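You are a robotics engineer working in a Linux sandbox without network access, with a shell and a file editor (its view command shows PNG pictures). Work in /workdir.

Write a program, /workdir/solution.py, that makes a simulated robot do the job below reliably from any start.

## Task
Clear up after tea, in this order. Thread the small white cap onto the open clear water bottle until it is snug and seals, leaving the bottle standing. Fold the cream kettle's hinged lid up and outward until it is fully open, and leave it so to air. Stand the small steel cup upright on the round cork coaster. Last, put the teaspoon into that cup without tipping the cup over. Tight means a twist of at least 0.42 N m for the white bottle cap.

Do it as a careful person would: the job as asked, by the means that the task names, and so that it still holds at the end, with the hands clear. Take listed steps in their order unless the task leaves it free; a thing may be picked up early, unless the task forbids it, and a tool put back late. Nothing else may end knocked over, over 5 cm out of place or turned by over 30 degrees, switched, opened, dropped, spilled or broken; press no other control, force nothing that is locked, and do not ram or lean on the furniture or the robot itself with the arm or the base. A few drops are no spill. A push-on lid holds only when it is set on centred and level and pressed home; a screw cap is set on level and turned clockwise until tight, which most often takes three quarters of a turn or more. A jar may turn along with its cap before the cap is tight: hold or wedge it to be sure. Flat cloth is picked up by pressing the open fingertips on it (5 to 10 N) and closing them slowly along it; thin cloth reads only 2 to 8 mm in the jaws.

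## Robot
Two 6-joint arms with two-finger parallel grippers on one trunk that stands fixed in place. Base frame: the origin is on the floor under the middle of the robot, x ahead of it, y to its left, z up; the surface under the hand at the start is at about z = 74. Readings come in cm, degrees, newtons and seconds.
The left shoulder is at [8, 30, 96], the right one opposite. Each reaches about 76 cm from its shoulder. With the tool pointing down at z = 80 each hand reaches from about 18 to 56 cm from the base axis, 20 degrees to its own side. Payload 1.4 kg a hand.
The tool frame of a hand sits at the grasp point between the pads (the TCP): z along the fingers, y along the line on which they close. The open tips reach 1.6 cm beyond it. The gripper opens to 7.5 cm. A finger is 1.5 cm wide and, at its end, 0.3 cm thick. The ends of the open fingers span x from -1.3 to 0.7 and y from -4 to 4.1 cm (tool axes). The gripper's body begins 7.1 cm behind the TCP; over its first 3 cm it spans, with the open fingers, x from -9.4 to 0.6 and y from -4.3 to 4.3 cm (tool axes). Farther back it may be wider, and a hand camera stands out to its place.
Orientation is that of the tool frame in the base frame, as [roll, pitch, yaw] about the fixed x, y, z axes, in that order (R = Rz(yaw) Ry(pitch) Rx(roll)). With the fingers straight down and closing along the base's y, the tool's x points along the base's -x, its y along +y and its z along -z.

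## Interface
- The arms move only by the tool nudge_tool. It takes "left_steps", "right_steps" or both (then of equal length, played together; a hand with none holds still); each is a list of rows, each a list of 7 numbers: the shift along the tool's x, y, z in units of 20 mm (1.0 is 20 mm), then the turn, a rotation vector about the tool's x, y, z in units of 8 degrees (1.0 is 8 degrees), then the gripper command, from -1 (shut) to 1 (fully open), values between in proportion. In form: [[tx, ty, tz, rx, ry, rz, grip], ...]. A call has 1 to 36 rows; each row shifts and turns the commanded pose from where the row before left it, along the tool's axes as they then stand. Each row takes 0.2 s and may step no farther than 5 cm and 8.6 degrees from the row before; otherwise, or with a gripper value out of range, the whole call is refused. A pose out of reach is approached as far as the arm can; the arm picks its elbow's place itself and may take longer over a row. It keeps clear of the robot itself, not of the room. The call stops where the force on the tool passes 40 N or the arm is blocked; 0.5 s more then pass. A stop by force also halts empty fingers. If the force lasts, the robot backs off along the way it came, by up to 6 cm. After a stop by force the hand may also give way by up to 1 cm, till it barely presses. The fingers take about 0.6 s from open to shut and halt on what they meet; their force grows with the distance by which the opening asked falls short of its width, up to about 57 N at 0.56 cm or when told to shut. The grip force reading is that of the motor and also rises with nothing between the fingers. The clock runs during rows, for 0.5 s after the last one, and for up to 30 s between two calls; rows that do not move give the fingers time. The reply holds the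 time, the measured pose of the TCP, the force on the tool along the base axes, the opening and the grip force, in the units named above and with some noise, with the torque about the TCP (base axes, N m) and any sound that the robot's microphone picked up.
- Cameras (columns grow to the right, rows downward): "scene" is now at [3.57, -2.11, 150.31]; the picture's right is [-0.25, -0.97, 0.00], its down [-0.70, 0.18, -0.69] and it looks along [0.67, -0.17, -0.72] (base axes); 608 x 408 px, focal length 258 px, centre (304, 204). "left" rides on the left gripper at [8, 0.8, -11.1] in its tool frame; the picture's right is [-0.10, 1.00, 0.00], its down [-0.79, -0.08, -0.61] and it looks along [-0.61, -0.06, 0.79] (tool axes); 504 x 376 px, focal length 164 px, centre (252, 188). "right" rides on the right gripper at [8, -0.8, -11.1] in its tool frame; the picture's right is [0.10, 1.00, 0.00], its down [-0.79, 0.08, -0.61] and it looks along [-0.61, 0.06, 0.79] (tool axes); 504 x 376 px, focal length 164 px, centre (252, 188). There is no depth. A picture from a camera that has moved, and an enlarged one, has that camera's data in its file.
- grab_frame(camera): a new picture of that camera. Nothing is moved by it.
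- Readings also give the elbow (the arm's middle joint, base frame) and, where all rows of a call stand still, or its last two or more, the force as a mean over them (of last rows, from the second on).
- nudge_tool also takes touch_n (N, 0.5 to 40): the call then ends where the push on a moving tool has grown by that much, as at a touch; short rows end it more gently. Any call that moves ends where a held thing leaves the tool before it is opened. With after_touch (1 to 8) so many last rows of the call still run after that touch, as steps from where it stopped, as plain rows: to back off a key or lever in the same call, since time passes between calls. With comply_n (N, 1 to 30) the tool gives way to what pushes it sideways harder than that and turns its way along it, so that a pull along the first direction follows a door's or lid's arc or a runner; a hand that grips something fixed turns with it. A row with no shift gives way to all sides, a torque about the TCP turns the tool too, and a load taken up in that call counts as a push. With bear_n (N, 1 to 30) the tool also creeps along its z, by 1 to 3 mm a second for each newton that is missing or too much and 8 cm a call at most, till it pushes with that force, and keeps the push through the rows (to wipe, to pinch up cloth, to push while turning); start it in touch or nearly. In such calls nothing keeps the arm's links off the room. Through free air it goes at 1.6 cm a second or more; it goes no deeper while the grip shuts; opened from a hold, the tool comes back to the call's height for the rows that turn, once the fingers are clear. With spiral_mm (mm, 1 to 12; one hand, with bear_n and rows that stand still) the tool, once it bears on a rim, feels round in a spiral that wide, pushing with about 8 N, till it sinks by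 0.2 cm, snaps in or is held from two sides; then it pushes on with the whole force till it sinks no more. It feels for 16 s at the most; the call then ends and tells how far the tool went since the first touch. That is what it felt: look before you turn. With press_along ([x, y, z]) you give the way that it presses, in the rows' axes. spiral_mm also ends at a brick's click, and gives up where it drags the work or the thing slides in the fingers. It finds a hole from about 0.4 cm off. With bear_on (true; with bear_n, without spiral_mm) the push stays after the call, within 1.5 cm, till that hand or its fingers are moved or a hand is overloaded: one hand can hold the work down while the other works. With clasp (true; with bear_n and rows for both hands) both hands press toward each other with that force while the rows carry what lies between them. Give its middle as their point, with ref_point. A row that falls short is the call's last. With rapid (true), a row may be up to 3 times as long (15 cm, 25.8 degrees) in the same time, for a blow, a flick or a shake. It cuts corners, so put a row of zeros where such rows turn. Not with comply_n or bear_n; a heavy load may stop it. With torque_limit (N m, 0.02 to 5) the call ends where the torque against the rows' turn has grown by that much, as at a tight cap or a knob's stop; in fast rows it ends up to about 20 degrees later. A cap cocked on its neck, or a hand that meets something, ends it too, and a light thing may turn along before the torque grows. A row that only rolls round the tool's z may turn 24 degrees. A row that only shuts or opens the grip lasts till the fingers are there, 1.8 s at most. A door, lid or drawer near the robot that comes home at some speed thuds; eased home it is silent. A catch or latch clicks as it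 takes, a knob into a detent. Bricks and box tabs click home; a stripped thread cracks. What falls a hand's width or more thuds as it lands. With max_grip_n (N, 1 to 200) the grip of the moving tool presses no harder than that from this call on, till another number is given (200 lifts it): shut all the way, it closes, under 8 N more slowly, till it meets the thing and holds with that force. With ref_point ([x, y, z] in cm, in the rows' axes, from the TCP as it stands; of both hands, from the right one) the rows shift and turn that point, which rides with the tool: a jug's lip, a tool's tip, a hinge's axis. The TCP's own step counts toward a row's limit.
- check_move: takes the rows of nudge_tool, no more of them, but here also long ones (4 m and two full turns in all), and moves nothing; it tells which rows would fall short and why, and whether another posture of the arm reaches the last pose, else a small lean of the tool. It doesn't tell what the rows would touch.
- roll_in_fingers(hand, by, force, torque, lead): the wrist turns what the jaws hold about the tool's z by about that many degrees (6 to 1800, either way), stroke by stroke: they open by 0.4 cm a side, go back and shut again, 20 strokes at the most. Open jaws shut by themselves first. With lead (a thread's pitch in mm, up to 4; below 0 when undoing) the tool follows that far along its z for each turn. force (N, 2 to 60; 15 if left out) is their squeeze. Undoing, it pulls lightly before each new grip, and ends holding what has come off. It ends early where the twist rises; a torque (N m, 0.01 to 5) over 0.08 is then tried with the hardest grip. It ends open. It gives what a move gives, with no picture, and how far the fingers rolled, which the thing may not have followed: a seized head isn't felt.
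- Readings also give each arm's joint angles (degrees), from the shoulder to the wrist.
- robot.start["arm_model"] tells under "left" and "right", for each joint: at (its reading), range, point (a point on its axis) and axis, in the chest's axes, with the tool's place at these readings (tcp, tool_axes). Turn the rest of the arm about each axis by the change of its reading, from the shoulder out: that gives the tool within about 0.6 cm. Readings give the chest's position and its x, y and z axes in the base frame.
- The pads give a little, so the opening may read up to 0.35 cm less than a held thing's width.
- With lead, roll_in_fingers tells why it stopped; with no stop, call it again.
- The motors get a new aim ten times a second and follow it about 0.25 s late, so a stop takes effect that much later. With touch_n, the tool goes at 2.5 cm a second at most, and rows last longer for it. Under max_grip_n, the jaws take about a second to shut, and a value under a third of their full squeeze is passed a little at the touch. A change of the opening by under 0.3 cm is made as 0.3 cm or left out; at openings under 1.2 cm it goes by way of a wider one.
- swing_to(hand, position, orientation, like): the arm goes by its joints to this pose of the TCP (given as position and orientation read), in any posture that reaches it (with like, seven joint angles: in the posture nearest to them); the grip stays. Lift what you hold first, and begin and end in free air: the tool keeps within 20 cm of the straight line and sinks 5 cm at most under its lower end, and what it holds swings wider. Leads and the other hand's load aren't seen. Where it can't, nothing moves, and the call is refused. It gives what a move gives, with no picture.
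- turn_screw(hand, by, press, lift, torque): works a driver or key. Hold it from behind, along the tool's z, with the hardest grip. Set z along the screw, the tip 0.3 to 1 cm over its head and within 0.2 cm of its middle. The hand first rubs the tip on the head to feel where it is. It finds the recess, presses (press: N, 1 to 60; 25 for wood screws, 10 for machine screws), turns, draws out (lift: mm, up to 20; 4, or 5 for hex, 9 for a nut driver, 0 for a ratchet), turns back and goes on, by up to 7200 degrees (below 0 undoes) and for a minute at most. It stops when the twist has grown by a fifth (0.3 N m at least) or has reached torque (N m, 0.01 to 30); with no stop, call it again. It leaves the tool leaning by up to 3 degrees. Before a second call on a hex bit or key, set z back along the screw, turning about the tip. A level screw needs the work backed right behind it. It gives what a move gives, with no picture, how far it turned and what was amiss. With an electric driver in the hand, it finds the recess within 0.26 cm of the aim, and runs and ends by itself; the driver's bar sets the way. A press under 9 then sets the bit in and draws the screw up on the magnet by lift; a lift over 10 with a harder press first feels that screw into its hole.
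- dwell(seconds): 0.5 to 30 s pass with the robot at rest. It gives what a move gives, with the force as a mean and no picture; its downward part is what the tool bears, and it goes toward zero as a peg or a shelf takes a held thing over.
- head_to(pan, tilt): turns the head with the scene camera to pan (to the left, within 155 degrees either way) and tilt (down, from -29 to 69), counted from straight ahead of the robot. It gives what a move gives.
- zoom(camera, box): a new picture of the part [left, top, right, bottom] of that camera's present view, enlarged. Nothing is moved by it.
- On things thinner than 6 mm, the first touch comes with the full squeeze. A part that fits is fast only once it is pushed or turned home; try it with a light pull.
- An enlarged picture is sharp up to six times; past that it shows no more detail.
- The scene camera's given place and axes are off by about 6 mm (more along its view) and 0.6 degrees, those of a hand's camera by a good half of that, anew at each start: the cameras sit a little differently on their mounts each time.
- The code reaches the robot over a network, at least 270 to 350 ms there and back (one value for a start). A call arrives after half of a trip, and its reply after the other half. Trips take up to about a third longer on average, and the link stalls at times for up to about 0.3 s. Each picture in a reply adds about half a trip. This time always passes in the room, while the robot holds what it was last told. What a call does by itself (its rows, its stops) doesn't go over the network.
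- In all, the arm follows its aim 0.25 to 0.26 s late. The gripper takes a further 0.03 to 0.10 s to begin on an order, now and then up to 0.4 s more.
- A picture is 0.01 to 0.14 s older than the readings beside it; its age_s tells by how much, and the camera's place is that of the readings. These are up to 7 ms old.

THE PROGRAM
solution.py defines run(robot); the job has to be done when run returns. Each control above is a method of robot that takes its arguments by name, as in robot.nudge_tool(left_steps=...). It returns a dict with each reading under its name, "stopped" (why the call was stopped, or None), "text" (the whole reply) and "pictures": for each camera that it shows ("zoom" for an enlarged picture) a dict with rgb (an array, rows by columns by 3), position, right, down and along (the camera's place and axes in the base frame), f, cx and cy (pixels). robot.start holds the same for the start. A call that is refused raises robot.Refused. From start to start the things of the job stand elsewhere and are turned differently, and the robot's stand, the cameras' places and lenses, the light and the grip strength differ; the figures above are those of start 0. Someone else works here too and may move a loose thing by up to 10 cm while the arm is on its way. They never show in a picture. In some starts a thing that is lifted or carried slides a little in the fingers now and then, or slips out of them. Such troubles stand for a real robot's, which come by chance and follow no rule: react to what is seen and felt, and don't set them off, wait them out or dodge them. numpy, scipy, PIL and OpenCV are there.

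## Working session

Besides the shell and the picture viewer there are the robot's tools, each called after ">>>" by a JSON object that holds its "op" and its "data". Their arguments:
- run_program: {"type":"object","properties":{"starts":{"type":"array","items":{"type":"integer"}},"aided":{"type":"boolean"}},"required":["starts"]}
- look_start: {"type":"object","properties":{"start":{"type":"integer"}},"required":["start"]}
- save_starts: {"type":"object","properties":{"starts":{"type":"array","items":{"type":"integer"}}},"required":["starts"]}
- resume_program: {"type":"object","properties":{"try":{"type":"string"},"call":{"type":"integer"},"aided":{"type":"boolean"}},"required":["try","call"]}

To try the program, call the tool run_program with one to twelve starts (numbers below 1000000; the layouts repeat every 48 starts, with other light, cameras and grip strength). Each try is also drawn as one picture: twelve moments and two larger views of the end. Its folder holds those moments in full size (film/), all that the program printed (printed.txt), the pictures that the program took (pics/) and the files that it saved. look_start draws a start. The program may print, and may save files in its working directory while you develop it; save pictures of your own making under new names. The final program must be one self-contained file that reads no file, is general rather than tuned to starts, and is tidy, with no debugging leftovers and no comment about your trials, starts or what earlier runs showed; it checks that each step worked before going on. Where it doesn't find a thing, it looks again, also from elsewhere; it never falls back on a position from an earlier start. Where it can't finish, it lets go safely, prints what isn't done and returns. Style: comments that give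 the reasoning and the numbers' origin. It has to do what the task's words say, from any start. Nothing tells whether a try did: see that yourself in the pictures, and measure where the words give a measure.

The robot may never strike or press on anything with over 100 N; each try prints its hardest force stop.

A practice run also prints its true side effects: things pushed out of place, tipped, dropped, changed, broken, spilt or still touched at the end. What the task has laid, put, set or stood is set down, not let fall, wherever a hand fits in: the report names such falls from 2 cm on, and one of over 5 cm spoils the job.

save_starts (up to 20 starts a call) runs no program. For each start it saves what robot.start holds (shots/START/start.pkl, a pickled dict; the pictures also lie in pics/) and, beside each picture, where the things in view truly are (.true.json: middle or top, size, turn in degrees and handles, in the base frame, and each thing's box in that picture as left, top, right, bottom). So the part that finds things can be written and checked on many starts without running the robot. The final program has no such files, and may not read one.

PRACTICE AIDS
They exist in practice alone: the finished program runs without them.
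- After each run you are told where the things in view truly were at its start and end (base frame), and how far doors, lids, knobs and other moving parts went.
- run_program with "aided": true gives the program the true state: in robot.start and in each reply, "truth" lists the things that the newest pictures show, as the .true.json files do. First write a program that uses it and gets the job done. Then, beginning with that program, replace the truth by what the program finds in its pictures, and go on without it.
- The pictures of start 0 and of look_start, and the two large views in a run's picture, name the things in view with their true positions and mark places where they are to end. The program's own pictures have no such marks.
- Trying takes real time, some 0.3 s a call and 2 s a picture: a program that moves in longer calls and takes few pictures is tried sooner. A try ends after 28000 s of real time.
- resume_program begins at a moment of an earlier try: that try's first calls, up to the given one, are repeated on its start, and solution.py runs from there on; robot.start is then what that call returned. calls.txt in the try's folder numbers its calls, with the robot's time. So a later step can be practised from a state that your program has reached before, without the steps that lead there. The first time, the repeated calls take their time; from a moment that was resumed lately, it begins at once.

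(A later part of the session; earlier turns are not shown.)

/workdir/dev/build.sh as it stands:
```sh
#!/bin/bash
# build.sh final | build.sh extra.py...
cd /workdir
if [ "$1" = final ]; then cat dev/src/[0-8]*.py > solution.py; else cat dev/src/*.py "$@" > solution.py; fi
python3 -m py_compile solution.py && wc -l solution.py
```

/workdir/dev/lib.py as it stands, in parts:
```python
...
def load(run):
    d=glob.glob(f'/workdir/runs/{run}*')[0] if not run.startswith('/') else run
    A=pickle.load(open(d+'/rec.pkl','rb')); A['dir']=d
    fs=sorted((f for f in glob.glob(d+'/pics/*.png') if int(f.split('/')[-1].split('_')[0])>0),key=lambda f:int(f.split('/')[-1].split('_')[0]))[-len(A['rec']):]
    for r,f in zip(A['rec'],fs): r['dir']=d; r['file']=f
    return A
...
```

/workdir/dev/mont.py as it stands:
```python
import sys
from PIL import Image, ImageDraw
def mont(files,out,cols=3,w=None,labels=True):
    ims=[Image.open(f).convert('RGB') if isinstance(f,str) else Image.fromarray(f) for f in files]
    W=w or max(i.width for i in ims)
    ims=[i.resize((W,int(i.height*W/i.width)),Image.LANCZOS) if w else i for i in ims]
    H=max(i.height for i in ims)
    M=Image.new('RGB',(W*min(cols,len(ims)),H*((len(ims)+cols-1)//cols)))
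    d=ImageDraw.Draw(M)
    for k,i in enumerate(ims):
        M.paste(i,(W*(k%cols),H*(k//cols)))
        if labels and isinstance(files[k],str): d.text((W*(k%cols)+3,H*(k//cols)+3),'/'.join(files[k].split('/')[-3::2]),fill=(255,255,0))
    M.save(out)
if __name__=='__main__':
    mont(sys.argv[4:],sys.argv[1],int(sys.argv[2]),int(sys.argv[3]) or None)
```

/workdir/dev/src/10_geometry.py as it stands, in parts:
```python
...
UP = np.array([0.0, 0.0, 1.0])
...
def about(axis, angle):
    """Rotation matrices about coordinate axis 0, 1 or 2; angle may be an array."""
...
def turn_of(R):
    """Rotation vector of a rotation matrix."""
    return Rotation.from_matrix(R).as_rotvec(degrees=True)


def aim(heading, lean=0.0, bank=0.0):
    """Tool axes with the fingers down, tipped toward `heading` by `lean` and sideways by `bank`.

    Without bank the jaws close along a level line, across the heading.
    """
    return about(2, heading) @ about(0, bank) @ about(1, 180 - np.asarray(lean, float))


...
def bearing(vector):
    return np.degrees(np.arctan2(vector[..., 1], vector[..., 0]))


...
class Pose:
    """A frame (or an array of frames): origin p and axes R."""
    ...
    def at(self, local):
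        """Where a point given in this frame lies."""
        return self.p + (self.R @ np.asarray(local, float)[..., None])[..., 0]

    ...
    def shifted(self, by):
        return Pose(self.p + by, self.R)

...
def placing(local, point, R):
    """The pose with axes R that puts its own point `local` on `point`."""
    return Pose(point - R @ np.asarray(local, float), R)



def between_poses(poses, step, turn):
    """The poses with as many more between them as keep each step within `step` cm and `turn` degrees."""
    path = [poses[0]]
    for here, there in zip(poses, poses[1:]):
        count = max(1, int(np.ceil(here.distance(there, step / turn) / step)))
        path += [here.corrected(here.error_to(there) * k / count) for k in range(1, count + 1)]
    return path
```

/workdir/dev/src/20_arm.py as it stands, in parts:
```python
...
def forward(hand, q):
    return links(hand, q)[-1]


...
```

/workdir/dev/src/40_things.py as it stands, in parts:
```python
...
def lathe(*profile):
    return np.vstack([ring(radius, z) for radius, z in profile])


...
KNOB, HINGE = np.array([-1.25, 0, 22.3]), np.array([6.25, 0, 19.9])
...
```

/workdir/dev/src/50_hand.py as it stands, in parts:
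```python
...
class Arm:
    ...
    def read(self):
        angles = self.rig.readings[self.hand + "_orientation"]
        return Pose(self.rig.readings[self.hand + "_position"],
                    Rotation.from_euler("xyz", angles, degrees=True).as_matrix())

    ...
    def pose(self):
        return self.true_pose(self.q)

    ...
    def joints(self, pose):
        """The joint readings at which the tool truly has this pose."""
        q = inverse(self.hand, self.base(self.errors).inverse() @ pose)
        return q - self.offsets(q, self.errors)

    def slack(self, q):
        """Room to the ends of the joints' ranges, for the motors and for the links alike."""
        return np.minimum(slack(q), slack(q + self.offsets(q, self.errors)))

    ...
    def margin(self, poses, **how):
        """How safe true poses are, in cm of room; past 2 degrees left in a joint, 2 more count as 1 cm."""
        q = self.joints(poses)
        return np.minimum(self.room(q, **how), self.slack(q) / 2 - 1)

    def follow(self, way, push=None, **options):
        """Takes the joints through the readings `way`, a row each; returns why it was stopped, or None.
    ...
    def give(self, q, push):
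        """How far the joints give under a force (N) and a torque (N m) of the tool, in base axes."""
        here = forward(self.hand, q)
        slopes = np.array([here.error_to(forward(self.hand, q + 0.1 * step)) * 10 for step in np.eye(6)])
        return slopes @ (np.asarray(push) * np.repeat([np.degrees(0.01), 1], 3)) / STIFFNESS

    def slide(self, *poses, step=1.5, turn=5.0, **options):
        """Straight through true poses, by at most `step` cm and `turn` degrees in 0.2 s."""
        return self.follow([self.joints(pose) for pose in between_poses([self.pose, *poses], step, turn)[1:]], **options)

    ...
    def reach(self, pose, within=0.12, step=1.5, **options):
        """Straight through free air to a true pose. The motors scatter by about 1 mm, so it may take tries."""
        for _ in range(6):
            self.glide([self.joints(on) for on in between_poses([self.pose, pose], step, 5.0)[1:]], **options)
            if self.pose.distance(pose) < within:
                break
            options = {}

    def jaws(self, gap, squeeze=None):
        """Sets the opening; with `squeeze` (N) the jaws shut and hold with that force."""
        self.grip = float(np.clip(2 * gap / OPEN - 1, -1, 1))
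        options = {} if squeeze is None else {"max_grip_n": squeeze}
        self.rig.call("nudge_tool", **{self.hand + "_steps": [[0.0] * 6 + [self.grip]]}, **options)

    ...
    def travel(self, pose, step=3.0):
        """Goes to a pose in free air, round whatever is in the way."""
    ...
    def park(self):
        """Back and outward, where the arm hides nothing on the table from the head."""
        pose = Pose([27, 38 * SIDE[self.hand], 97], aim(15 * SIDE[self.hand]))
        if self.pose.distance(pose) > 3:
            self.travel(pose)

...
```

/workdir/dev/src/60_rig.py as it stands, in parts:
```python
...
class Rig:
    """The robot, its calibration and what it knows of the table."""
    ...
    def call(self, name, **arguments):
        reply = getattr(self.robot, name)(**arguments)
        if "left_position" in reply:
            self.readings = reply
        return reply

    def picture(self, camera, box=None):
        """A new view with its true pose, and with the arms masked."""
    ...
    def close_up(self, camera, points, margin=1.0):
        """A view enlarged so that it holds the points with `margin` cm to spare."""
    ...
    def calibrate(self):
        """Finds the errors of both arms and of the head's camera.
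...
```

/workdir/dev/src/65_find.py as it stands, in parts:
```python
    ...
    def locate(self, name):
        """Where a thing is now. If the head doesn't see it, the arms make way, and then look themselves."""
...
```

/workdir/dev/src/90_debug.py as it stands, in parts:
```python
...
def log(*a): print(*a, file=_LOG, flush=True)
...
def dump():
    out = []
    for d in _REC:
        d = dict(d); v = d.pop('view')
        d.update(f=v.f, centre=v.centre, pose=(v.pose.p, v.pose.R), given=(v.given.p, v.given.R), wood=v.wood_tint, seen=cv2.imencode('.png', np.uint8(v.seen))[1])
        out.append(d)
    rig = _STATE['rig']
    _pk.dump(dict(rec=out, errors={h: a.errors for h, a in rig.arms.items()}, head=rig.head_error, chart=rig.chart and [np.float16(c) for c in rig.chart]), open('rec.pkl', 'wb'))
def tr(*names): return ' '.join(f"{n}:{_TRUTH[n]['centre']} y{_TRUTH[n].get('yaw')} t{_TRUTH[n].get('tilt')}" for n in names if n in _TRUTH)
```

```bash
cd /workdir; for s in 4 6; do grep -E "^(>>|lean|kettle)|heard|sound|click" runs/018_start$s/log.txt | cut -c1-200; tail -1 runs/018_start$s/log.txt; done
```

```text
kettle [61.11 -0.46 74.  ] -1.6418388970671103 {'name': 'kettle lid', 'centre': [61.2, 0.1, 93.9], 'handles': [[59.6, 0.0, 96.2]], 'moves': 'turns', 'axis': [0.0, 1.0, 0.0], 'pivot': [67.1, 0.0, 93.9]
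lean 55
>> at -0.0 kettle:[64.0, 0.0, 83.8] y0.0 t0 [ 0.04 -0.06  0.09] [-6.4, -4.4, -2.0] [-0.02, 0.03, -0.04] 4.99 cmd [ 0.26  0.07 -0.27]
>> grip -0.0 kettle:[64.0, 0.0, 83.8] y0.0 t0 [ 0.2  -0.23  0.09] [-4.8, -1.4, -0.3] [0.05, -0.11, -0.07] 2.29 cmd [ 0.1   0.24 -0.26]
>> 2.0 0.0 kettle:[64.0, 0.0, 83.8] y0.0 t0 [ 0.1  -0.04  0.26] [2.9, 0.4, -2.3] [-0.08, -0.08, -0.06] 2.29 cmd [0.06 0.48 1.85]
>> 3.5 0.0 kettle:[64.0, 0.0, 83.8] y0.0 t0 [ 0.23 -0.29  0.32] [5.6, 4.8, -1.7] [-0.21, 0.01, -0.09] 2.29 cmd [0.36 0.47 3.08]
>> 5.0 0.1 kettle:[64.0, 0.0, 83.8] y0.0 t0 [ 0.12 -0.08  0.4 ] [3.5, 1.9, -4.4] [-0.13, -0.12, -0.12] 2.29 cmd [0.46 0.73 4.29]
>> 6.5 0.1 kettle:[64.0, 0.0, 83.8] y0.0 t0 [ 0.11 -0.08  0.38] [0.8, 0.4, -6.3] [-0.04, -0.18, -0.07] 2.29 cmd [0.71 0.87 4.31]
>> 8.0 0.1 kettle:[64.0, 0.0, 83.8] y0.0 t0 [ 0.17 -0.18  0.45] [1.6, 0.9, -7.2] [-0.03, -0.17, -0.07] 2.29 cmd [0.91 0.84 5.51]
>> 9.5 0.1 kettle:[64.0, 0.0, 83.8] y0.0 t0 [ 0.08 -0.06  0.5 ] [0.2, 0.7, -8.6] [0.01, -0.2, -0.01] 2.29 cmd [1.09 1.01 6.88]
>> 11.0 0.1 kettle:[64.0, 0.0, 83.8] y0.0 t0 [ 0.07 -0.05  0.57] [2.0, 0.4, -9.7] [0.09, -0.14, -0.01] 2.29 cmd [1.21 1.05 8.15]
>> 12.5 0.1 kettle:[63.9, 0.0, 83.8] y0.0 t0 [ 0.05 -0.05  0.66] [3.5, 1.6, -10.3] [0.08, -0.19, -0.01] 2.29 cmd [1.32 1.08 9.4 ]
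>> 14.0 0.1 kettle:[63.8, 0.0, 83.8] y0.0 t0 [-0.01 -0.07  0.74] [4.5, 1.9, -12.1] [0.11, -0.18, 0.02] 2.29 cmd [ 1.45  1.11 10.67]
>> 15.5 0.2 kettle:[63.6, 0.0, 83.8] y0.0 t0 [-0.21 -0.14  0.81] [4.4, 3.4, -13.1] [0.13, -0.2, 0.0] 2.29 cmd [ 1.72  1.03 11.97]
>> 17.0 53.7 kettle:[62.4, 0.0, 84.8] y1.0 t6 [ 1.22 -0.03  6.68] [1.7, -0.8, -8.0] [0.1, -0.07, 0.06] 2.29 cmd [0.31 1.   7.35]
>> open 2.9 kettle:[63.3, 0.1, 83.8] y1.0 t0 [ 1.8   0.72 12.07] [-0.1, -1.8, -1.4] [-0.06, 0.06, 0.04] 4.99 cmd [-0.22  0.37  1.85]
>> back 2.9 kettle:[63.3, 0.1, 83.8] y1.0 t0 [-5.68 -0.78 15.45] [4.4, 2.3, 1.6] [0.0, -0.01, 0.06] 4.99 cmd [-0.28  0.02  0.33]
2.9
kettle [72.2  -4.17 74.  ] 0.009887319047714978 {'name': 'kettle lid', 'centre': [72.0, -4.9, 93.9], 'handles': [[70.4, -5.0, 96.2]], 'moves': 'turns', 'axis': [0.0, 1.0, 0.0], 'pivot': [77.9, -5.0, 9
lean 75
>> at -0.0 kettle:[74.8, -5.0, 83.8] y0.0 t0 [-0.02  0.07  0.08] [-1.2, -0.2, 1.4] [0.02, 0.0, 0.03] 4.99 cmd [-0.26  0.13 -1.27]
>> grip -0.0 kettle:[74.8, -5.0, 83.8] y0.0 t0 [ 0.08 -0.1  -0.03] [-4.3, -1.6, 0.7] [0.05, -0.15, -0.02] 2.29 cmd [-0.36  0.3  -1.16]
>> 2.0 0.0 kettle:[74.8, -5.0, 83.8] y0.0 t0 [ 0.04 -0.05  0.15] [-0.3, -2.1, -3.4] [0.05, -0.15, 0.12] 2.29 cmd [0.14 0.32 2.5 ]
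>> 3.5 0.0 kettle:[74.8, -5.0, 83.8] y0.0 t0 [ 0.07 -0.07  0.2 ] [1.4, 0.7, -4.4] [-0.01, -0.16, -0.01] 2.29 cmd [0.26 0.44 3.58]
>> 5.0 0.1 kettle:[74.8, -5.0, 83.8] y0.0 t0 [ 0.06 -0.04  0.3 ] [6.1, 2.0, -5.8] [0.05, -0.14, 0.04] 2.29 cmd [0.4  0.58 5.57]
>> 6.5 0.1 kettle:[74.8, -5.0, 83.8] y0.0 t0 [ 0.08 -0.06  0.32] [1.3, -0.3, -7.1] [0.04, -0.22, -0.03] 2.29 cmd [0.54 0.66 6.49]
>> 8.0 0.1 kettle:[74.7, -5.0, 83.8] y0.0 t0 [ 0.02 -0.08  0.43] [-2.7, -1.4, -9.0] [0.01, -0.24, -0.01] 2.29 cmd [0.62 0.69 8.38]
>> 9.5 0.1 kettle:[74.7, -5.0, 83.8] y0.0 t0 [ 0.03 -0.08  0.46] [-0.9, -0.5, -8.8] [0.17, -0.29, -0.05] 2.29 cmd [0.71 0.67 9.51]
>> 11.0 0.1 kettle:[74.7, -5.0, 83.8] y0.0 t0 [ 0.04 -0.09  0.55] [3.5, 0.8, -10.8] [0.13, -0.3, -0.04] 2.29 cmd [ 0.65  0.65 11.3 ]
>> 12.5 0.2 kettle:[74.7, -5.0, 83.8] y0.0 t0 [-0.02 -0.12  0.61] [2.5, 0.7, -12.0] [0.14, -0.35, -0.04] 2.29 cmd [ 0.68  0.66 12.79]
>> 14.0 0.2 kettle:[74.6, -5.0, 83.8] y0.0 t0 [-0.03 -0.14  0.72] [5.1, 2.4, -12.1] [0.19, -0.32, -0.04] 2.29 cmd [ 0.62  0.56 14.3 ]
>> 15.5 0.3 kettle:[74.6, -5.0, 83.8] y0.0 t0 [-0.04 -0.17  0.76] [5.4, 1.3, -13.3] [0.21, -0.28, 0.0] 2.29 cmd [ 0.49  0.42 15.98]
>> 17.0 39.0 kettle:[73.6, -5.1, 84.8] y-1.0 t6 [ 0.34 -0.07  5.78] [-0.8, -0.6, -11.0] [0.12, 0.13, 0.0] 2.29 cmd [-0.14  0.42 12.68]
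>> open 2.9 kettle:[74.4, -5.2, 83.8] y-1.0 t0 [ 0.65  0.18 17.26] [-0.7, -0.7, -1.4] [0.03, 0.03, 0.07] 4.99 cmd [-0.47  0.27  1.19]
>> back 2.9 kettle:[74.4, -5.2, 83.8] y-1.0 t0 [-7.01 -1.34 17.21] [5.2, 1.1, 1.2] [0.03, 0.08, 0.05] 4.99 cmd [-0.42  0.07  0.65]
2.9
```

```bash
cd /workdir
cat > dev/e9.py <<'E'
def lidpose(k,a): return k.pose@Pose(HINGE,about(1,a))
def run(robot):
    rig=Rig(robot)
    try:
        rig.calibrate()
        for n in ('kettle','bottle','cup'): t=rig.locate(n)
        k=rig.things['kettle']; arm=rig.arms['right']; h=bearing(k.pose.R[:,0])
        log('kettle',k.p,h,_TRUTH['kettle']['yaw'])
        G=KNOB-HINGE+[0,0,0.1]
        def tool(dh,lean,a,f):
            L=lidpose(k,a); R=L.R@k.pose.R.T@aim(h+dh,lean)@about(1,-(1-f)*a)
            return placing([-0.3,0,0.7],L.at(G),R)
        dh=10 if h<20 else -5
        lean=min(l for l in range(20,86,2) if arm.slack(arm.joints(tool(dh,l,min(82,105-l),0)))>3); log('lean',lean)
        g=tool(dh,lean,0,0)
        arm.jaws(5); arm.travel(g.shifted(-5*g.R[:,2]+1*UP))
        def see(t):
            rig.picture('right'); r=rig.call('dwell',seconds=0.6)
            log('>>',t,_TRUTH['kettle lid']['now'],tr('kettle'),arm.pose.p-g.p,r['right_force'],r['right_finger_gap'],'cmd',arm.command.p-arm.read.p)
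            return _TRUTH['kettle lid']['now'],_TRUTH['kettle']
        arm.reach(g,step=0.6,within=0.25); arm.jaws(0,squeeze=30)
        def pulse(F,hold):
            q=arm.joints(g); up=forward('right',q+arm.give(q,[*(F*k.pose.R@[0.1,0,1]),0,0,0])); rest=forward('right',arm.joints(tool(dh,lean,15,0)))
            a=between_poses([arm.command,up],6,10); b=between_poses([up,rest],14,24)
            path=a+[up]*hold+b[1:]+[rest]
            rows=[[*(a.R.T@(b.p-a.p)/2).tolist(),*(turn_of(a.R.T@b.R)/8).tolist(),-1] for a,b in zip(path,path[1:])]
            r=rig.call('nudge_tool',right_steps=rows,rapid=True); arm.command=rest
            if r['stopped']: log('STOP',r['stopped'])
        for F in np.arange(6,27,1.5):
            pulse(F,1); a,t=see(F)
            if a>3 or t['tilt']>2 or t['centre'][2]>84.3: break
        if a>3:
            top=min(82,107-lean)
            arm.slide(*[tool(dh,lean,b,0) for b in np.linspace(20,top,12)],step=0.8); see(f'to {top}')
        else: arm.follow([arm.joints(g)]*3)
        arm.jaws(5); see('open')
        arm.slide(arm.pose.shifted(-8*arm.pose.R[:,2]+UP)); see('back')
        arm.park(); rig.close_up('scene',k.pose.at(lathe((7,17),(7,31))),1); log('>> end',_TRUTH['kettle lid']['now'])
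    finally: dump()
E
dev/build.sh dev/e9.py
```

```text
1143 solution.py
```

>>> {"op": "run_program", "data": {"starts": [35,28,20,18], "aided": true}}

```text
start 35: the program ran to its end; ended at 137 s after 87 calls; force stops 0; side effects: none; picture: runs/019_start35/film.png
truly, at the start (base frame, cm): water bottle middle [26.9, 10.5, 82.9], turned 85.0 degrees; kettle lid middle [56.3, -6.3, 93.9], turned to -0.0 degrees (shut 0.0, open 82.0); steel cup middle [36.1, -22.3, 76.6], turned -117.0 degrees; coaster middle [39.2, 4.3, 74.3], turned -93.0 degrees; teaspoon middle [25.3, -10.2, 74.7], turned 40.0 degrees; white bottle cap middle [46.0, 19.6, 74.8], turned -180.0 degrees; kettle switch middle [61.5, -16.1, 76.2], turned to -0.0 degrees (shut 0.0, open 14.0); kettle middle [59.1, -6.4, 83.8], turned 0.0 degrees; wipe pack lid middle [69.5, 36.5, 79.0], turned to -0.0 degrees (shut 0.0, open 150.0); wet wipe pack middle [69.5, 36.5, 76.6], turned 112.0 degrees; battery middle [55.5, -56.0, 74.5], turned 90.0 degrees; battery middle [58.0, -56.0, 74.5], turned -100.0 degrees; drying cloth middle [72.9, -42.2, 74.1], its own corners [[83.5, -26.3, 74.2], [57.9, -31.3, 74.5], [62.7, -57.2, 74.1], [88.2, -52.1, 74.3]], 100% lying open; used battery box middle [53.0, -65.5, 76.2], turned -180.0 degrees
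truly, at the end (base frame, cm): water bottle middle [26.9, 10.5, 82.9], turned 85.0 degrees; kettle lid middle [54.5, -7.1, 94.2], turned to 2.9 degrees (shut 0.0, open 82.0); steel cup middle [36.1, -22.3, 76.6], turned -117.0 degrees; coaster middle [39.2, 4.3, 74.3], turned -93.0 degrees; teaspoon middle [25.3, -10.2, 74.7], turned 40.0 degrees; white bottle cap middle [46.0, 19.6, 74.8], turned -180.0 degrees; battery middle [58.0, -56.0, 74.5], turned -100.0 degrees; kettle switch middle [59.1, -17.1, 76.2], turned to 0.0 degrees (shut 0.0, open 14.0); used battery box middle [53.0, -65.5, 76.2], turned -180.0 degrees
truly, parts that move: kettle lid turns from 0 (shut) to 82 (open) degrees: -0 at the start, -0 to 75.7 on the way, 2.9 at the end; kettle switch turns from 0 (shut) to 14 (open) degrees: -0 at the start, -0 to -0 on the way, 0 at the end; wipe pack lid turns from 0 (shut) to 150 (open) degrees: -0 at the start, -0 to -0 on the way, -0 at the end

start 28: the program ran to its end; ended at 145 s after 86 calls; force stops 0; side effects: none; picture: runs/019_start28/film.png
truly, at the start (base frame, cm): water bottle middle [28.4, 14.1, 82.9], turned 12.0 degrees; kettle lid middle [58.2, -4.9, 93.9], turned to -0.0 degrees (shut 0.0, open 82.0); steel cup middle [42.3, -27.9, 76.6], turned -90.0 degrees; coaster middle [41.5, -6.5, 74.3], turned 151.0 degrees; teaspoon middle [28.4, -1.0, 74.7], turned -113.0 degrees; white bottle cap middle [47.9, 21.0, 74.8], turned -180.0 degrees; kettle switch middle [63.4, -14.7, 76.2], turned to -0.0 degrees (shut 0.0, open 14.0); battery middle [60.5, -51.0, 74.5], turned 90.0 degrees; kettle middle [61.0, -5.0, 83.8], turned 0.0 degrees; battery middle [63.0, -51.0, 74.5], turned -100.0 degrees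; used battery box middle [58.0, -60.5, 76.2], turned -180.0 degrees; wipe pack lid middle [74.5, 41.5, 79.0], turned to -0.0 degrees (shut 0.0, open 150.0); wet wipe pack middle [74.5, 41.5, 76.6], turned 112.0 degrees; drying cloth middle [77.9, -37.2, 74.1], its own corners [[88.5, -21.3, 74.2], [62.9, -26.3, 74.5], [67.7, -52.2, 74.1], [93.2, -47.1, 74.3]], 100% lying open
truly, at the end (base frame, cm): water bottle middle [28.4, 14.1, 82.9], turned 12.0 degrees; kettle lid middle [56.0, -5.2, 93.9], turned to -0.0 degrees (shut 0.0, open 82.0); steel cup middle [42.3, -27.9, 76.6], turned -90.0 degrees; coaster middle [41.5, -6.5, 74.3], turned 151.0 degrees; teaspoon middle [28.4, -1.0, 74.7], turned -113.0 degrees; white bottle cap middle [47.9, 21.0, 74.8], turned -180.0 degrees; battery middle [60.5, -51.0, 74.5], turned 90.0 degrees; used battery box middle [58.0, -60.5, 76.2], turned -180.0 degrees; battery middle [63.0, -51.0, 74.5], turned -100.0 degrees
truly, parts that move: kettle lid turns from 0 (shut) to 82 (open) degrees: -0 at the start, -0 to -0 on the way, -0 at the end; kettle switch turns from 0 (shut) to 14 (open) degrees: -0 at the start, -0 to -0 on the way, 0 at the end; wipe pack lid turns from 0 (shut) to 150 (open) degrees: -0 at the start, -0 to -0 on the way, -0 at the end

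start 20: the program ran to its end; ended at 142 s after 86 calls; force stops 0; side effects: none; picture: runs/019_start20/film.png
truly, at the start (base frame, cm): water bottle middle [46.3, -0.1, 82.9], turned 60.0 degrees; kettle lid middle [61.4, -9.9, 93.9], turned to -0.0 degrees (shut 0.0, open 82.0); steel cup middle [52.8, -35.9, 76.6], turned 29.0 degrees; coaster middle [44.5, -12.8, 74.3], turned -112.0 degrees; teaspoon middle [33.4, -16.0, 74.7], turned 90.0 degrees; white bottle cap middle [51.1, 16.0, 74.8], turned -180.0 degrees; kettle switch middle [66.6, -19.7, 76.2], turned to -0.0 degrees (shut 0.0, open 14.0); kettle middle [64.2, -10.0, 83.8], turned 0.0 degrees; battery middle [65.5, -56.0, 74.5], turned 90.0 degrees; battery middle [68.0, -56.0, 74.5], turned -100.0 degrees; wipe pack lid middle [79.5, 36.5, 79.0], turned to -0.0 degrees (shut 0.0, open 150.0); wet wipe pack middle [79.5, 36.5, 76.6], turned 112.0 degrees; used battery box middle [63.0, -65.5, 76.2], turned -180.0 degrees
truly, at the end (base frame, cm): water bottle middle [46.3, -0.1, 82.9], turned 60.0 degrees; kettle lid middle [59.0, -10.3, 93.9], turned to -0.0 degrees (shut 0.0, open 82.0); steel cup middle [52.8, -35.9, 76.6], turned 29.0 degrees; coaster middle [44.5, -12.8, 74.3], turned -112.0 degrees; teaspoon middle [33.4, -16.0, 74.7], turned 90.0 degrees; white bottle cap middle [51.1, 16.0, 74.8], turned -180.0 degrees
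truly, parts that move: kettle lid turns from 0 (shut) to 82 (open) degrees: -0 at the start, -0 to 0.1 on the way, -0 at the end; kettle switch turns from 0 (shut) to 14 (open) degrees: -0 at the start, -0 to -0 on the way, 0 at the end; wipe pack lid turns from 0 (shut) to 150 (open) degrees: -0 at the start, -0 to -0 on the way, -0 at the end

start 18: the program ran to its end; ended at 144 s after 88 calls; force stops 0; side effects: none; picture: runs/019_start18/film.png
truly, at the start (base frame, cm): water bottle middle [54.4, 11.1, 82.9], turned -65.0 degrees; kettle lid middle [72.6, -9.9, 93.9], turned to -0.0 degrees (shut 0.0, open 82.0); steel cup middle [57.0, -30.0, 76.6], turned -120.0 degrees; coaster middle [54.2, -13.9, 74.3], turned 81.0 degrees; teaspoon middle [37.7, -5.7, 74.7], turned 166.0 degrees; white bottle cap middle [62.3, 16.0, 74.8], turned -180.0 degrees; battery middle [60.5, -56.0, 74.5], turned 90.0 degrees; wipe pack lid middle [74.5, 36.5, 79.0], turned to -0.0 degrees (shut 0.0, open 150.0); wet wipe pack middle [74.5, 36.5, 76.6], turned 112.0 degrees; battery middle [63.0, -56.0, 74.5], turned -100.0 degrees; kettle middle [75.4, -10.0, 83.8], turned 0.0 degrees; kettle switch middle [77.8, -19.7, 76.2], turned to -0.0 degrees (shut 0.0, open 14.0); used battery box middle [58.0, -65.5, 76.2], turned -180.0 degrees; drying cloth middle [77.9, -42.2, 74.1], its own corners [[88.5, -26.3, 74.2], [62.9, -31.3, 74.5], [67.7, -57.2, 74.1], [93.2, -52.1, 74.3]], 100% lying open
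truly, at the end (base frame, cm): water bottle middle [54.4, 11.1, 82.9], turned -65.0 degrees; kettle lid middle [69.8, -10.8, 93.9], turned to -0.0 degrees (shut 0.0, open 82.0); steel cup middle [57.0, -30.0, 76.6], turned -120.0 degrees; coaster middle [54.2, -13.9, 74.3], turned 81.0 degrees; teaspoon middle [37.7, -5.7, 74.7], turned 166.0 degrees
truly, parts that move: kettle lid turns from 0 (shut) to 82 (open) degrees: -0 at the start, -0 to 0.1 on the way, -0 at the end; wipe pack lid turns from 0 (shut) to 150 (open) degrees: -0 at the start, -0 to -0 on the way, -0 at the end; kettle switch turns from 0 (shut) to 14 (open) degrees: -0 at the start, -0 to -0 on the way, 0 at the end
```

```bash
cd /workdir; for s in 35 28 20 18; do grep -E "^(>>|lean|kettle|STOP)" runs/019_start$s/log.txt | cut -c1-150; grep -iE "click|sound|thud" runs/019_start$s/log.txt | cut -c1-250; done
```

```text
kettle [56.05 -6.04 74.  ] -0.18142102351648473 0.0
lean 44
>> 6.0 0.1 kettle:[59.1, -6.4, 83.8] y0.0 t0 [ 0.31 -0.28  0.22] [-4.9, -2.3, -4.9] 2.28 cmd [0.6  0.27 1.62]
>> 7.5 0.0 kettle:[59.1, -6.4, 83.8] y0.0 t0 [ 0.3  -0.29  0.23] [-3.8, -1.6, -4.8] 2.28 cmd [0.61 0.28 1.62]
>> 9.0 0.0 kettle:[59.1, -6.4, 83.8] y0.0 t0 [ 0.26 -0.27  0.23] [-4.8, -3.2, -5.2] 2.28 cmd [0.65 0.26 1.61]
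>> 10.5 0.0 kettle:[59.0, -6.3, 83.8] y1.0 t0 [ 0.22 -0.28  0.25] [-5.2, -2.9, -6.9] 2.28 cmd [0.69 0.27 1.6 ]
>> 12.0 0.0 kettle:[58.9, -6.3, 83.8] y1.0 t0 [ 0.1  -0.31  0.28] [-1.7, -1.0, -4.2] 2.28 cmd [0.81 0.3  1.57]
>> 13.5 0.0 kettle:[58.8, -6.3, 83.8] y1.0 t0 [-0.02 -0.29  0.28] [-6.2, -3.4, -5.9] 2.28 cmd [0.93 0.28 1.56]
>> 15.0 0.0 kettle:[58.6, -6.4, 83.8] y1.0 t0 [-0.2  -0.33  0.27] [-6.5, -2.9, -4.9] 2.28 cmd [1.11 0.32 1.57]
>> 16.5 0.0 kettle:[58.3, -6.5, 83.8] y1.0 t0 [-0.51 -0.45  0.3 ] [-2.0, -0.2, -1.4] 2.28 cmd [1.42 0.45 1.54]
>> 18.0 0.0 kettle:[57.8, -6.7, 83.8] y1.0 t1 [-0.78 -0.59  0.4 ] [-7.6, -3.7, -3.2] 2.28 cmd [1.69 0.59 1.44]
>> 19.5 23.5 kettle:[57.6, -7.3, 83.9] y-4.0 t2 [ 0.61 -0.78  3.36] [-5.1, -2.1, 4.0] 2.28 cmd [ 0.29  0.78 -1.5 ]
>> to 63 75.7 kettle:[57.3, -7.3, 83.8] y-4.0 t0 [ 6.04 -1.14  6.  ] [-4.0, -2.2, 1.6] 2.26 cmd [ 0.36  1.   -1.12]
>> open 75.5 kettle:[57.3, -7.3, 83.8] y-4.0 t0 [ 6.04 -1.21  6.06] [0.0, 0.1, -0.2] 4.98 cmd [ 0.36  1.07 -1.18]
>> back 2.9 kettle:[57.3, -7.3, 83.8] y-4.0 t0 [ 0.71 -2.36 13.03] [4.5, 1.7, 2.3] 4.98 cmd [-0.42  0.08  0.45]
>> end 2.9
kettle [57.88 -5.14 74.  ] -0.5708119380928441 0.0
lean 46
>> 6.0 0.0 kettle:[61.0, -5.0, 83.8] y0.0 t0 [ 0.1  -0.41  0.21] [-5.7, -2.7, -3.1] 2.28 cmd [0.8  0.37 1.67]
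>> 7.5 0.0 kettle:[61.0, -5.0, 83.8] y0.0 t0 [ 0.1  -0.42  0.23] [-6.7, -2.4, -3.9] 2.28 cmd [0.8  0.38 1.65]
>> 9.0 0.0 kettle:[61.0, -5.0, 83.8] y0.0 t0 [ 0.11 -0.43  0.24] [-3.5, -1.1, -2.4] 2.28 cmd [0.79 0.39 1.64]
>> 10.5 0.0 kettle:[61.0, -5.0, 83.8] y0.0 t0 [ 0.09 -0.44  0.25] [-6.6, -2.7, -3.0] 2.28 cmd [0.81 0.4  1.63]
>> 12.0 0.0 kettle:[61.0, -5.0, 83.8] y0.0 t0 [ 0.05 -0.38  0.26] [-6.6, -4.1, -3.6] 2.28 cmd [0.85 0.34 1.62]
>> 13.5 0.0 kettle:[60.9, -4.9, 83.8] y0.0 t0 [-0.07 -0.35  0.31] [-5.8, -2.1, -4.9] 2.28 cmd [0.97 0.32 1.57]
>> 15.0 0.0 kettle:[60.8, -4.9, 83.8] y0.0 t0 [-0.16 -0.35  0.31] [-7.1, -3.5, -2.9] 2.28 cmd [1.06 0.31 1.57]
>> 16.5 0.0 kettle:[60.5, -5.0, 83.8] y0.0 t0 [-0.44 -0.42  0.33] [-2.2, -0.2, -2.3] 2.28 cmd [1.34 0.39 1.55]
>> 18.0 0.0 kettle:[59.5, -5.2, 83.9] y1.0 t1 [-1.04 -0.65  0.56] [-6.0, -2.6, -0.4] 2.28 cmd [1.93 0.62 1.34]
>> 19.5 0.0 kettle:[59.4, -5.2, 84.1] y0.0 t4 [-0.56 -0.41  0.96] [-9.5, -4.3, -1.8] 2.28 cmd [1.45 0.38 0.93]
>> open -0.0 kettle:[58.8, -5.4, 83.8] y-2.0 t0 [0.17 0.4  1.4 ] [-0.1, 0.5, 2.9] 4.99 cmd [-0.26 -0.32 -1.03]
>> back -0.0 kettle:[58.8, -5.4, 83.8] y-2.0 t0 [-5.51 -0.77  7.8 ] [4.4, 2.8, 1.9] 4.99 cmd [-0.42  0.02  0.18]
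>> end -0.0
kettle [ 62.   -10.35  74.  ] -0.6665092144790783 0.0
lean 48
>> 6.0 0.0 kettle:[64.2, -10.0, 83.8] y0.0 t0 [ 0.31 -0.27  0.43] [-3.9, -0.7, -3.5] 2.27 cmd [0.58 0.25 1.43]
>> 7.5 0.0 kettle:[64.2, -10.0, 83.8] y0.0 t0 [ 0.32 -0.24  0.42] [-7.2, -2.7, -4.8] 2.27 cmd [0.57 0.22 1.44]
>> 9.0 0.0 kettle:[64.2, -10.0, 83.8] y0.0 t0 [ 0.29 -0.23  0.44] [-3.3, -1.3, -4.1] 2.27 cmd [0.6  0.21 1.42]
>> 10.5 0.0 kettle:[64.2, -10.0, 83.8] y0.0 t0 [ 0.29 -0.26  0.44] [-3.6, -0.9, -2.9] 2.27 cmd [0.6  0.24 1.42]
>> 12.0 0.0 kettle:[64.1, -9.9, 83.8] y0.0 t0 [ 0.22 -0.19  0.49] [-5.8, 0.0, -4.6] 2.27 cmd [0.67 0.17 1.37]
>> 13.5 0.0 kettle:[63.9, -10.0, 83.8] y0.0 t0 [ 0.09 -0.3   0.47] [-7.1, -2.7, -4.8] 2.27 cmd [0.8  0.28 1.4 ]
>> 15.0 0.0 kettle:[63.9, -10.0, 83.8] y0.0 t0 [ 0.04 -0.3   0.42] [-6.2, -1.8, -1.0] 2.27 cmd [0.85 0.28 1.44]
>> 16.5 0.0 kettle:[63.8, -10.0, 83.8] y0.0 t0 [-0.08 -0.19  0.47] [-6.8, -3.0, -3.0] 2.27 cmd [0.97 0.17 1.4 ]
>> 18.0 0.0 kettle:[63.3, -10.1, 83.8] y0.0 t1 [-0.43 -0.27  0.52] [-8.8, -2.7, -1.0] 2.27 cmd [1.32 0.26 1.35]
>> 19.5 0.0 kettle:[62.6, -10.4, 84.1] y0.0 t5 [-0.26 -0.54  1.09] [-9.5, -3.3, -1.5] 2.27 cmd [1.14 0.53 0.78]
>> open -0.0 kettle:[61.8, -10.3, 83.8] y0.0 t0 [0.21 0.1  1.25] [0.2, 0.6, 2.4] 4.97 cmd [-0.29 -0.01 -0.86]
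>> back -0.0 kettle:[61.8, -10.3, 83.8] y0.0 t0 [-5.53 -0.81  7.14] [4.5, 1.9, 1.7] 4.97 cmd [-0.58 -0.15  0.46]
>> end -0.0
kettle [72.73 -9.08 74.  ] 0.6371816758366123 0.0
lean 70
>> 6.0 0.1 kettle:[75.5, -10.0, 83.8] y0.0 t0 [ 0.19 -0.24  0.14] [-9.1, -2.4, -3.2] 2.29 cmd [0.79 0.27 1.67]
>> 7.5 0.1 kettle:[75.4, -10.0, 83.8] y0.0 t0 [ 0.   -0.19  0.08] [-7.6, -1.6, -2.2] 2.29 cmd [0.97 0.22 1.73]
>> 9.0 0.0 kettle:[75.4, -10.0, 83.8] y0.0 t0 [-0.02 -0.04  0.12] [-4.6, -1.3, 0.0] 2.29 cmd [1.   0.07 1.68]
>> 10.5 0.0 kettle:[75.4, -10.0, 83.8] y0.0 t0 [-0.01 -0.11  0.13] [-5.2, -1.1, -0.5] 2.29 cmd [0.98 0.14 1.68]
>> 12.0 0.0 kettle:[75.1, -10.0, 83.8] y0.0 t0 [-0.19 -0.15  0.2 ] [-3.4, -1.2, -0.7] 2.29 cmd [1.17 0.18 1.6 ]
>> 13.5 0.0 kettle:[75.3, -10.0, 83.9] y0.0 t2 [ 0.29 -0.07  0.36] [-6.1, -1.7, 1.3] 2.29 cmd [0.7  0.1  1.43]
>> 15.0 0.0 kettle:[75.1, -10.1, 83.8] y0.0 t0 [-0.3  -0.3   0.14] [-8.2, -2.1, -1.1] 2.29 cmd [1.28 0.33 1.66]
>> 16.5 0.0 kettle:[75.1, -10.0, 83.8] y1.0 t1 [-0.11 -0.31  0.29] [-10.8, -3.0, -0.1] 2.29 cmd [1.1  0.34 1.51]
>> 18.0 0.0 kettle:[74.6, -10.2, 83.9] y1.0 t2 [-0.43 -0.48  0.4 ] [-5.4, -0.8, 0.7] 2.29 cmd [1.42 0.51 1.4 ]
>> 19.5 0.0 kettle:[73.9, -10.5, 84.3] y0.0 t8 [ 0.06 -0.21  1.14] [-8.5, -2.7, 1.2] 2.29 cmd [0.9  0.24 0.67]
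>> open -0.0 kettle:[72.6, -10.9, 83.8] y-2.0 t0 [0.   0.25 0.96] [1.9, 0.3, 0.7] 4.99 cmd [-0.1  -0.12 -0.45]
>> back -0.0 kettle:[72.6, -10.9, 83.8] y-2.0 t0 [-7.39 -1.05  4.52] [4.4, 1.6, 1.4] 4.99 cmd [-0.19  0.06  0.47]
>> end -0.0
```

```bash
cd /workdir
cat > dev/e10.py <<'E'
def run(robot):
    rig=Rig(robot)
    try:
        rig.calibrate()
        for n in ('kettle','bottle','cup'): t=rig.locate(n)
        k=rig.things['kettle']; h=bearing(k.pose.R[:,0]); log('kettle',k.p,h)
        pts=k.pose.at(np.array([[-8.5,0,18],[-4,5,18],[-4,-5,18],[0,0,23],[1,6,20],[1,-6,20]]))
        rig.close_up('scene',pts,0.5)
        for hand,views in (('right',((0,-4,24),(0,10,20),(40,0,20),(75,0,20),(20,35,20))),('left',((-80,0,20),(-45,15,20)))):
            arm=rig.arms[hand]
            for dh,el,dist in views:
                ok=[]
                for lean in range(30,112,4):
                  for dd in (0,-15,15,-30,30):
                    cam=k.pose.at([-4,0,20])-dist*about(2,h+dh)@about(1,el)@[1,0,0]
                    P=placing(arm.mount.p,cam,aim(h+dh+dd,lean)); C=P@arm.mount
                    off=np.degrees(np.arccos(C.R[:,2]@(k.pose.at([-4,0,20])-cam)/dist))
                    if arm.margin(P,gap=7.5)>1: ok.append((off,lean,dd,P))
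                if not ok: log('none',hand,dh,el); continue
                off,lean,dd,P=min(ok,key=lambda o:o[0]); log('view',hand,dh,el,off,lean,dd)
                arm.travel(P); rig.picture(hand); rig.close_up(hand,pts,0.3)
            arm.park()
    finally: dump()
E
dev/build.sh dev/e10.py
```

```text
1127 solution.py
```

>>> {"op": "run_program", "data": {"starts": [28]}}

```text
start 28: the program ran to its end; ended at 122 s after 66 calls; force stops 0; side effects: none; picture: runs/020_start28/film.png
truly, at the start (base frame, cm): water bottle middle [28.4, 14.1, 82.9], turned 12.0 degrees; kettle lid middle [58.2, -4.9, 93.9], turned to -0.0 degrees (shut 0.0, open 82.0); steel cup middle [42.3, -27.9, 76.6], turned -90.0 degrees; coaster middle [41.5, -6.5, 74.3], turned 151.0 degrees; teaspoon middle [28.4, -1.0, 74.7], turned -113.0 degrees; white bottle cap middle [47.9, 21.0, 74.8], turned -180.0 degrees; kettle switch middle [63.4, -14.7, 76.2], turned to -0.0 degrees (shut 0.0, open 14.0); battery middle [60.5, -51.0, 74.5], turned 90.0 degrees; kettle middle [61.0, -5.0, 83.8], turned 0.0 degrees; battery middle [63.0, -51.0, 74.5], turned -100.0 degrees; used battery box middle [58.0, -60.5, 76.2], turned -180.0 degrees; wipe pack lid middle [74.5, 41.5, 79.0], turned to -0.0 degrees (shut 0.0, open 150.0); wet wipe pack middle [74.5, 41.5, 76.6], turned 112.0 degrees; drying cloth middle [77.9, -37.2, 74.1], its own corners [[88.5, -21.3, 74.2], [62.9, -26.3, 74.5], [67.7, -52.2, 74.1], [93.2, -47.1, 74.3]], 100% lying open
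truly, at the end (base frame, cm): water bottle middle [28.4, 14.1, 82.9], turned 12.0 degrees; kettle lid middle [58.2, -4.9, 93.9], turned to -0.0 degrees (shut 0.0, open 82.0); steel cup middle [42.3, -27.9, 76.6], turned -90.0 degrees; coaster middle [41.5, -6.5, 74.3], turned 151.0 degrees; teaspoon middle [28.4, -1.0, 74.7], turned -113.0 degrees; white bottle cap middle [47.9, 21.0, 74.8], turned -180.0 degrees; battery middle [60.5, -51.0, 74.5], turned 90.0 degrees; used battery box middle [58.0, -60.5, 76.2], turned -180.0 degrees; battery middle [63.0, -51.0, 74.5], turned -100.0 degrees
truly, parts that move: kettle lid turns from 0 (shut) to 82 (open) degrees: -0 at the start, -0 to -0 on the way, -0 at the end; kettle switch turns from 0 (shut) to 14 (open) degrees: -0 at the start, -0 to -0 on the way, -0 at the end; wipe pack lid turns from 0 (shut) to 150 (open) degrees: -0 at the start, -0 to -0 on the way, -0 at the end
```

```bash
cd /workdir; grep -E "^(view|none|kettle)" runs/020_start28/log.txt; python3 - <<'E'
exec(open('dev/lib.py').read())
A=load('020'); R=[r for r in A['rec'] if r['zoom'] and r['by'][1]=='run']
ims=[np.array(Image.open(r['file']).convert('RGB')) for r in R]
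ims=[im if r['cam']=='scene' else im[::-1,::-1] for im,r in zip(ims,R)]
mont(ims,'dev/v.png',4,504); print([r['n'] for r in R])
E
```

```text
kettle [57.83 -5.11 74.  ] -0.7082098909704294
view right 0 -4 3.809950082074286 58 0
view right 0 10 3.5254717070605253 42 0
view right 40 0 3.80995008207419 54 0
view right 75 0 13.958055171483286 66 0
view right 20 35 12.99288742254579 30 0
view left -80 0 17.71246781640015 66 15
view left -45 15 4.813313236563311 34 0
[43, 46, 49, 52, 55, 58, 62, 65]
```

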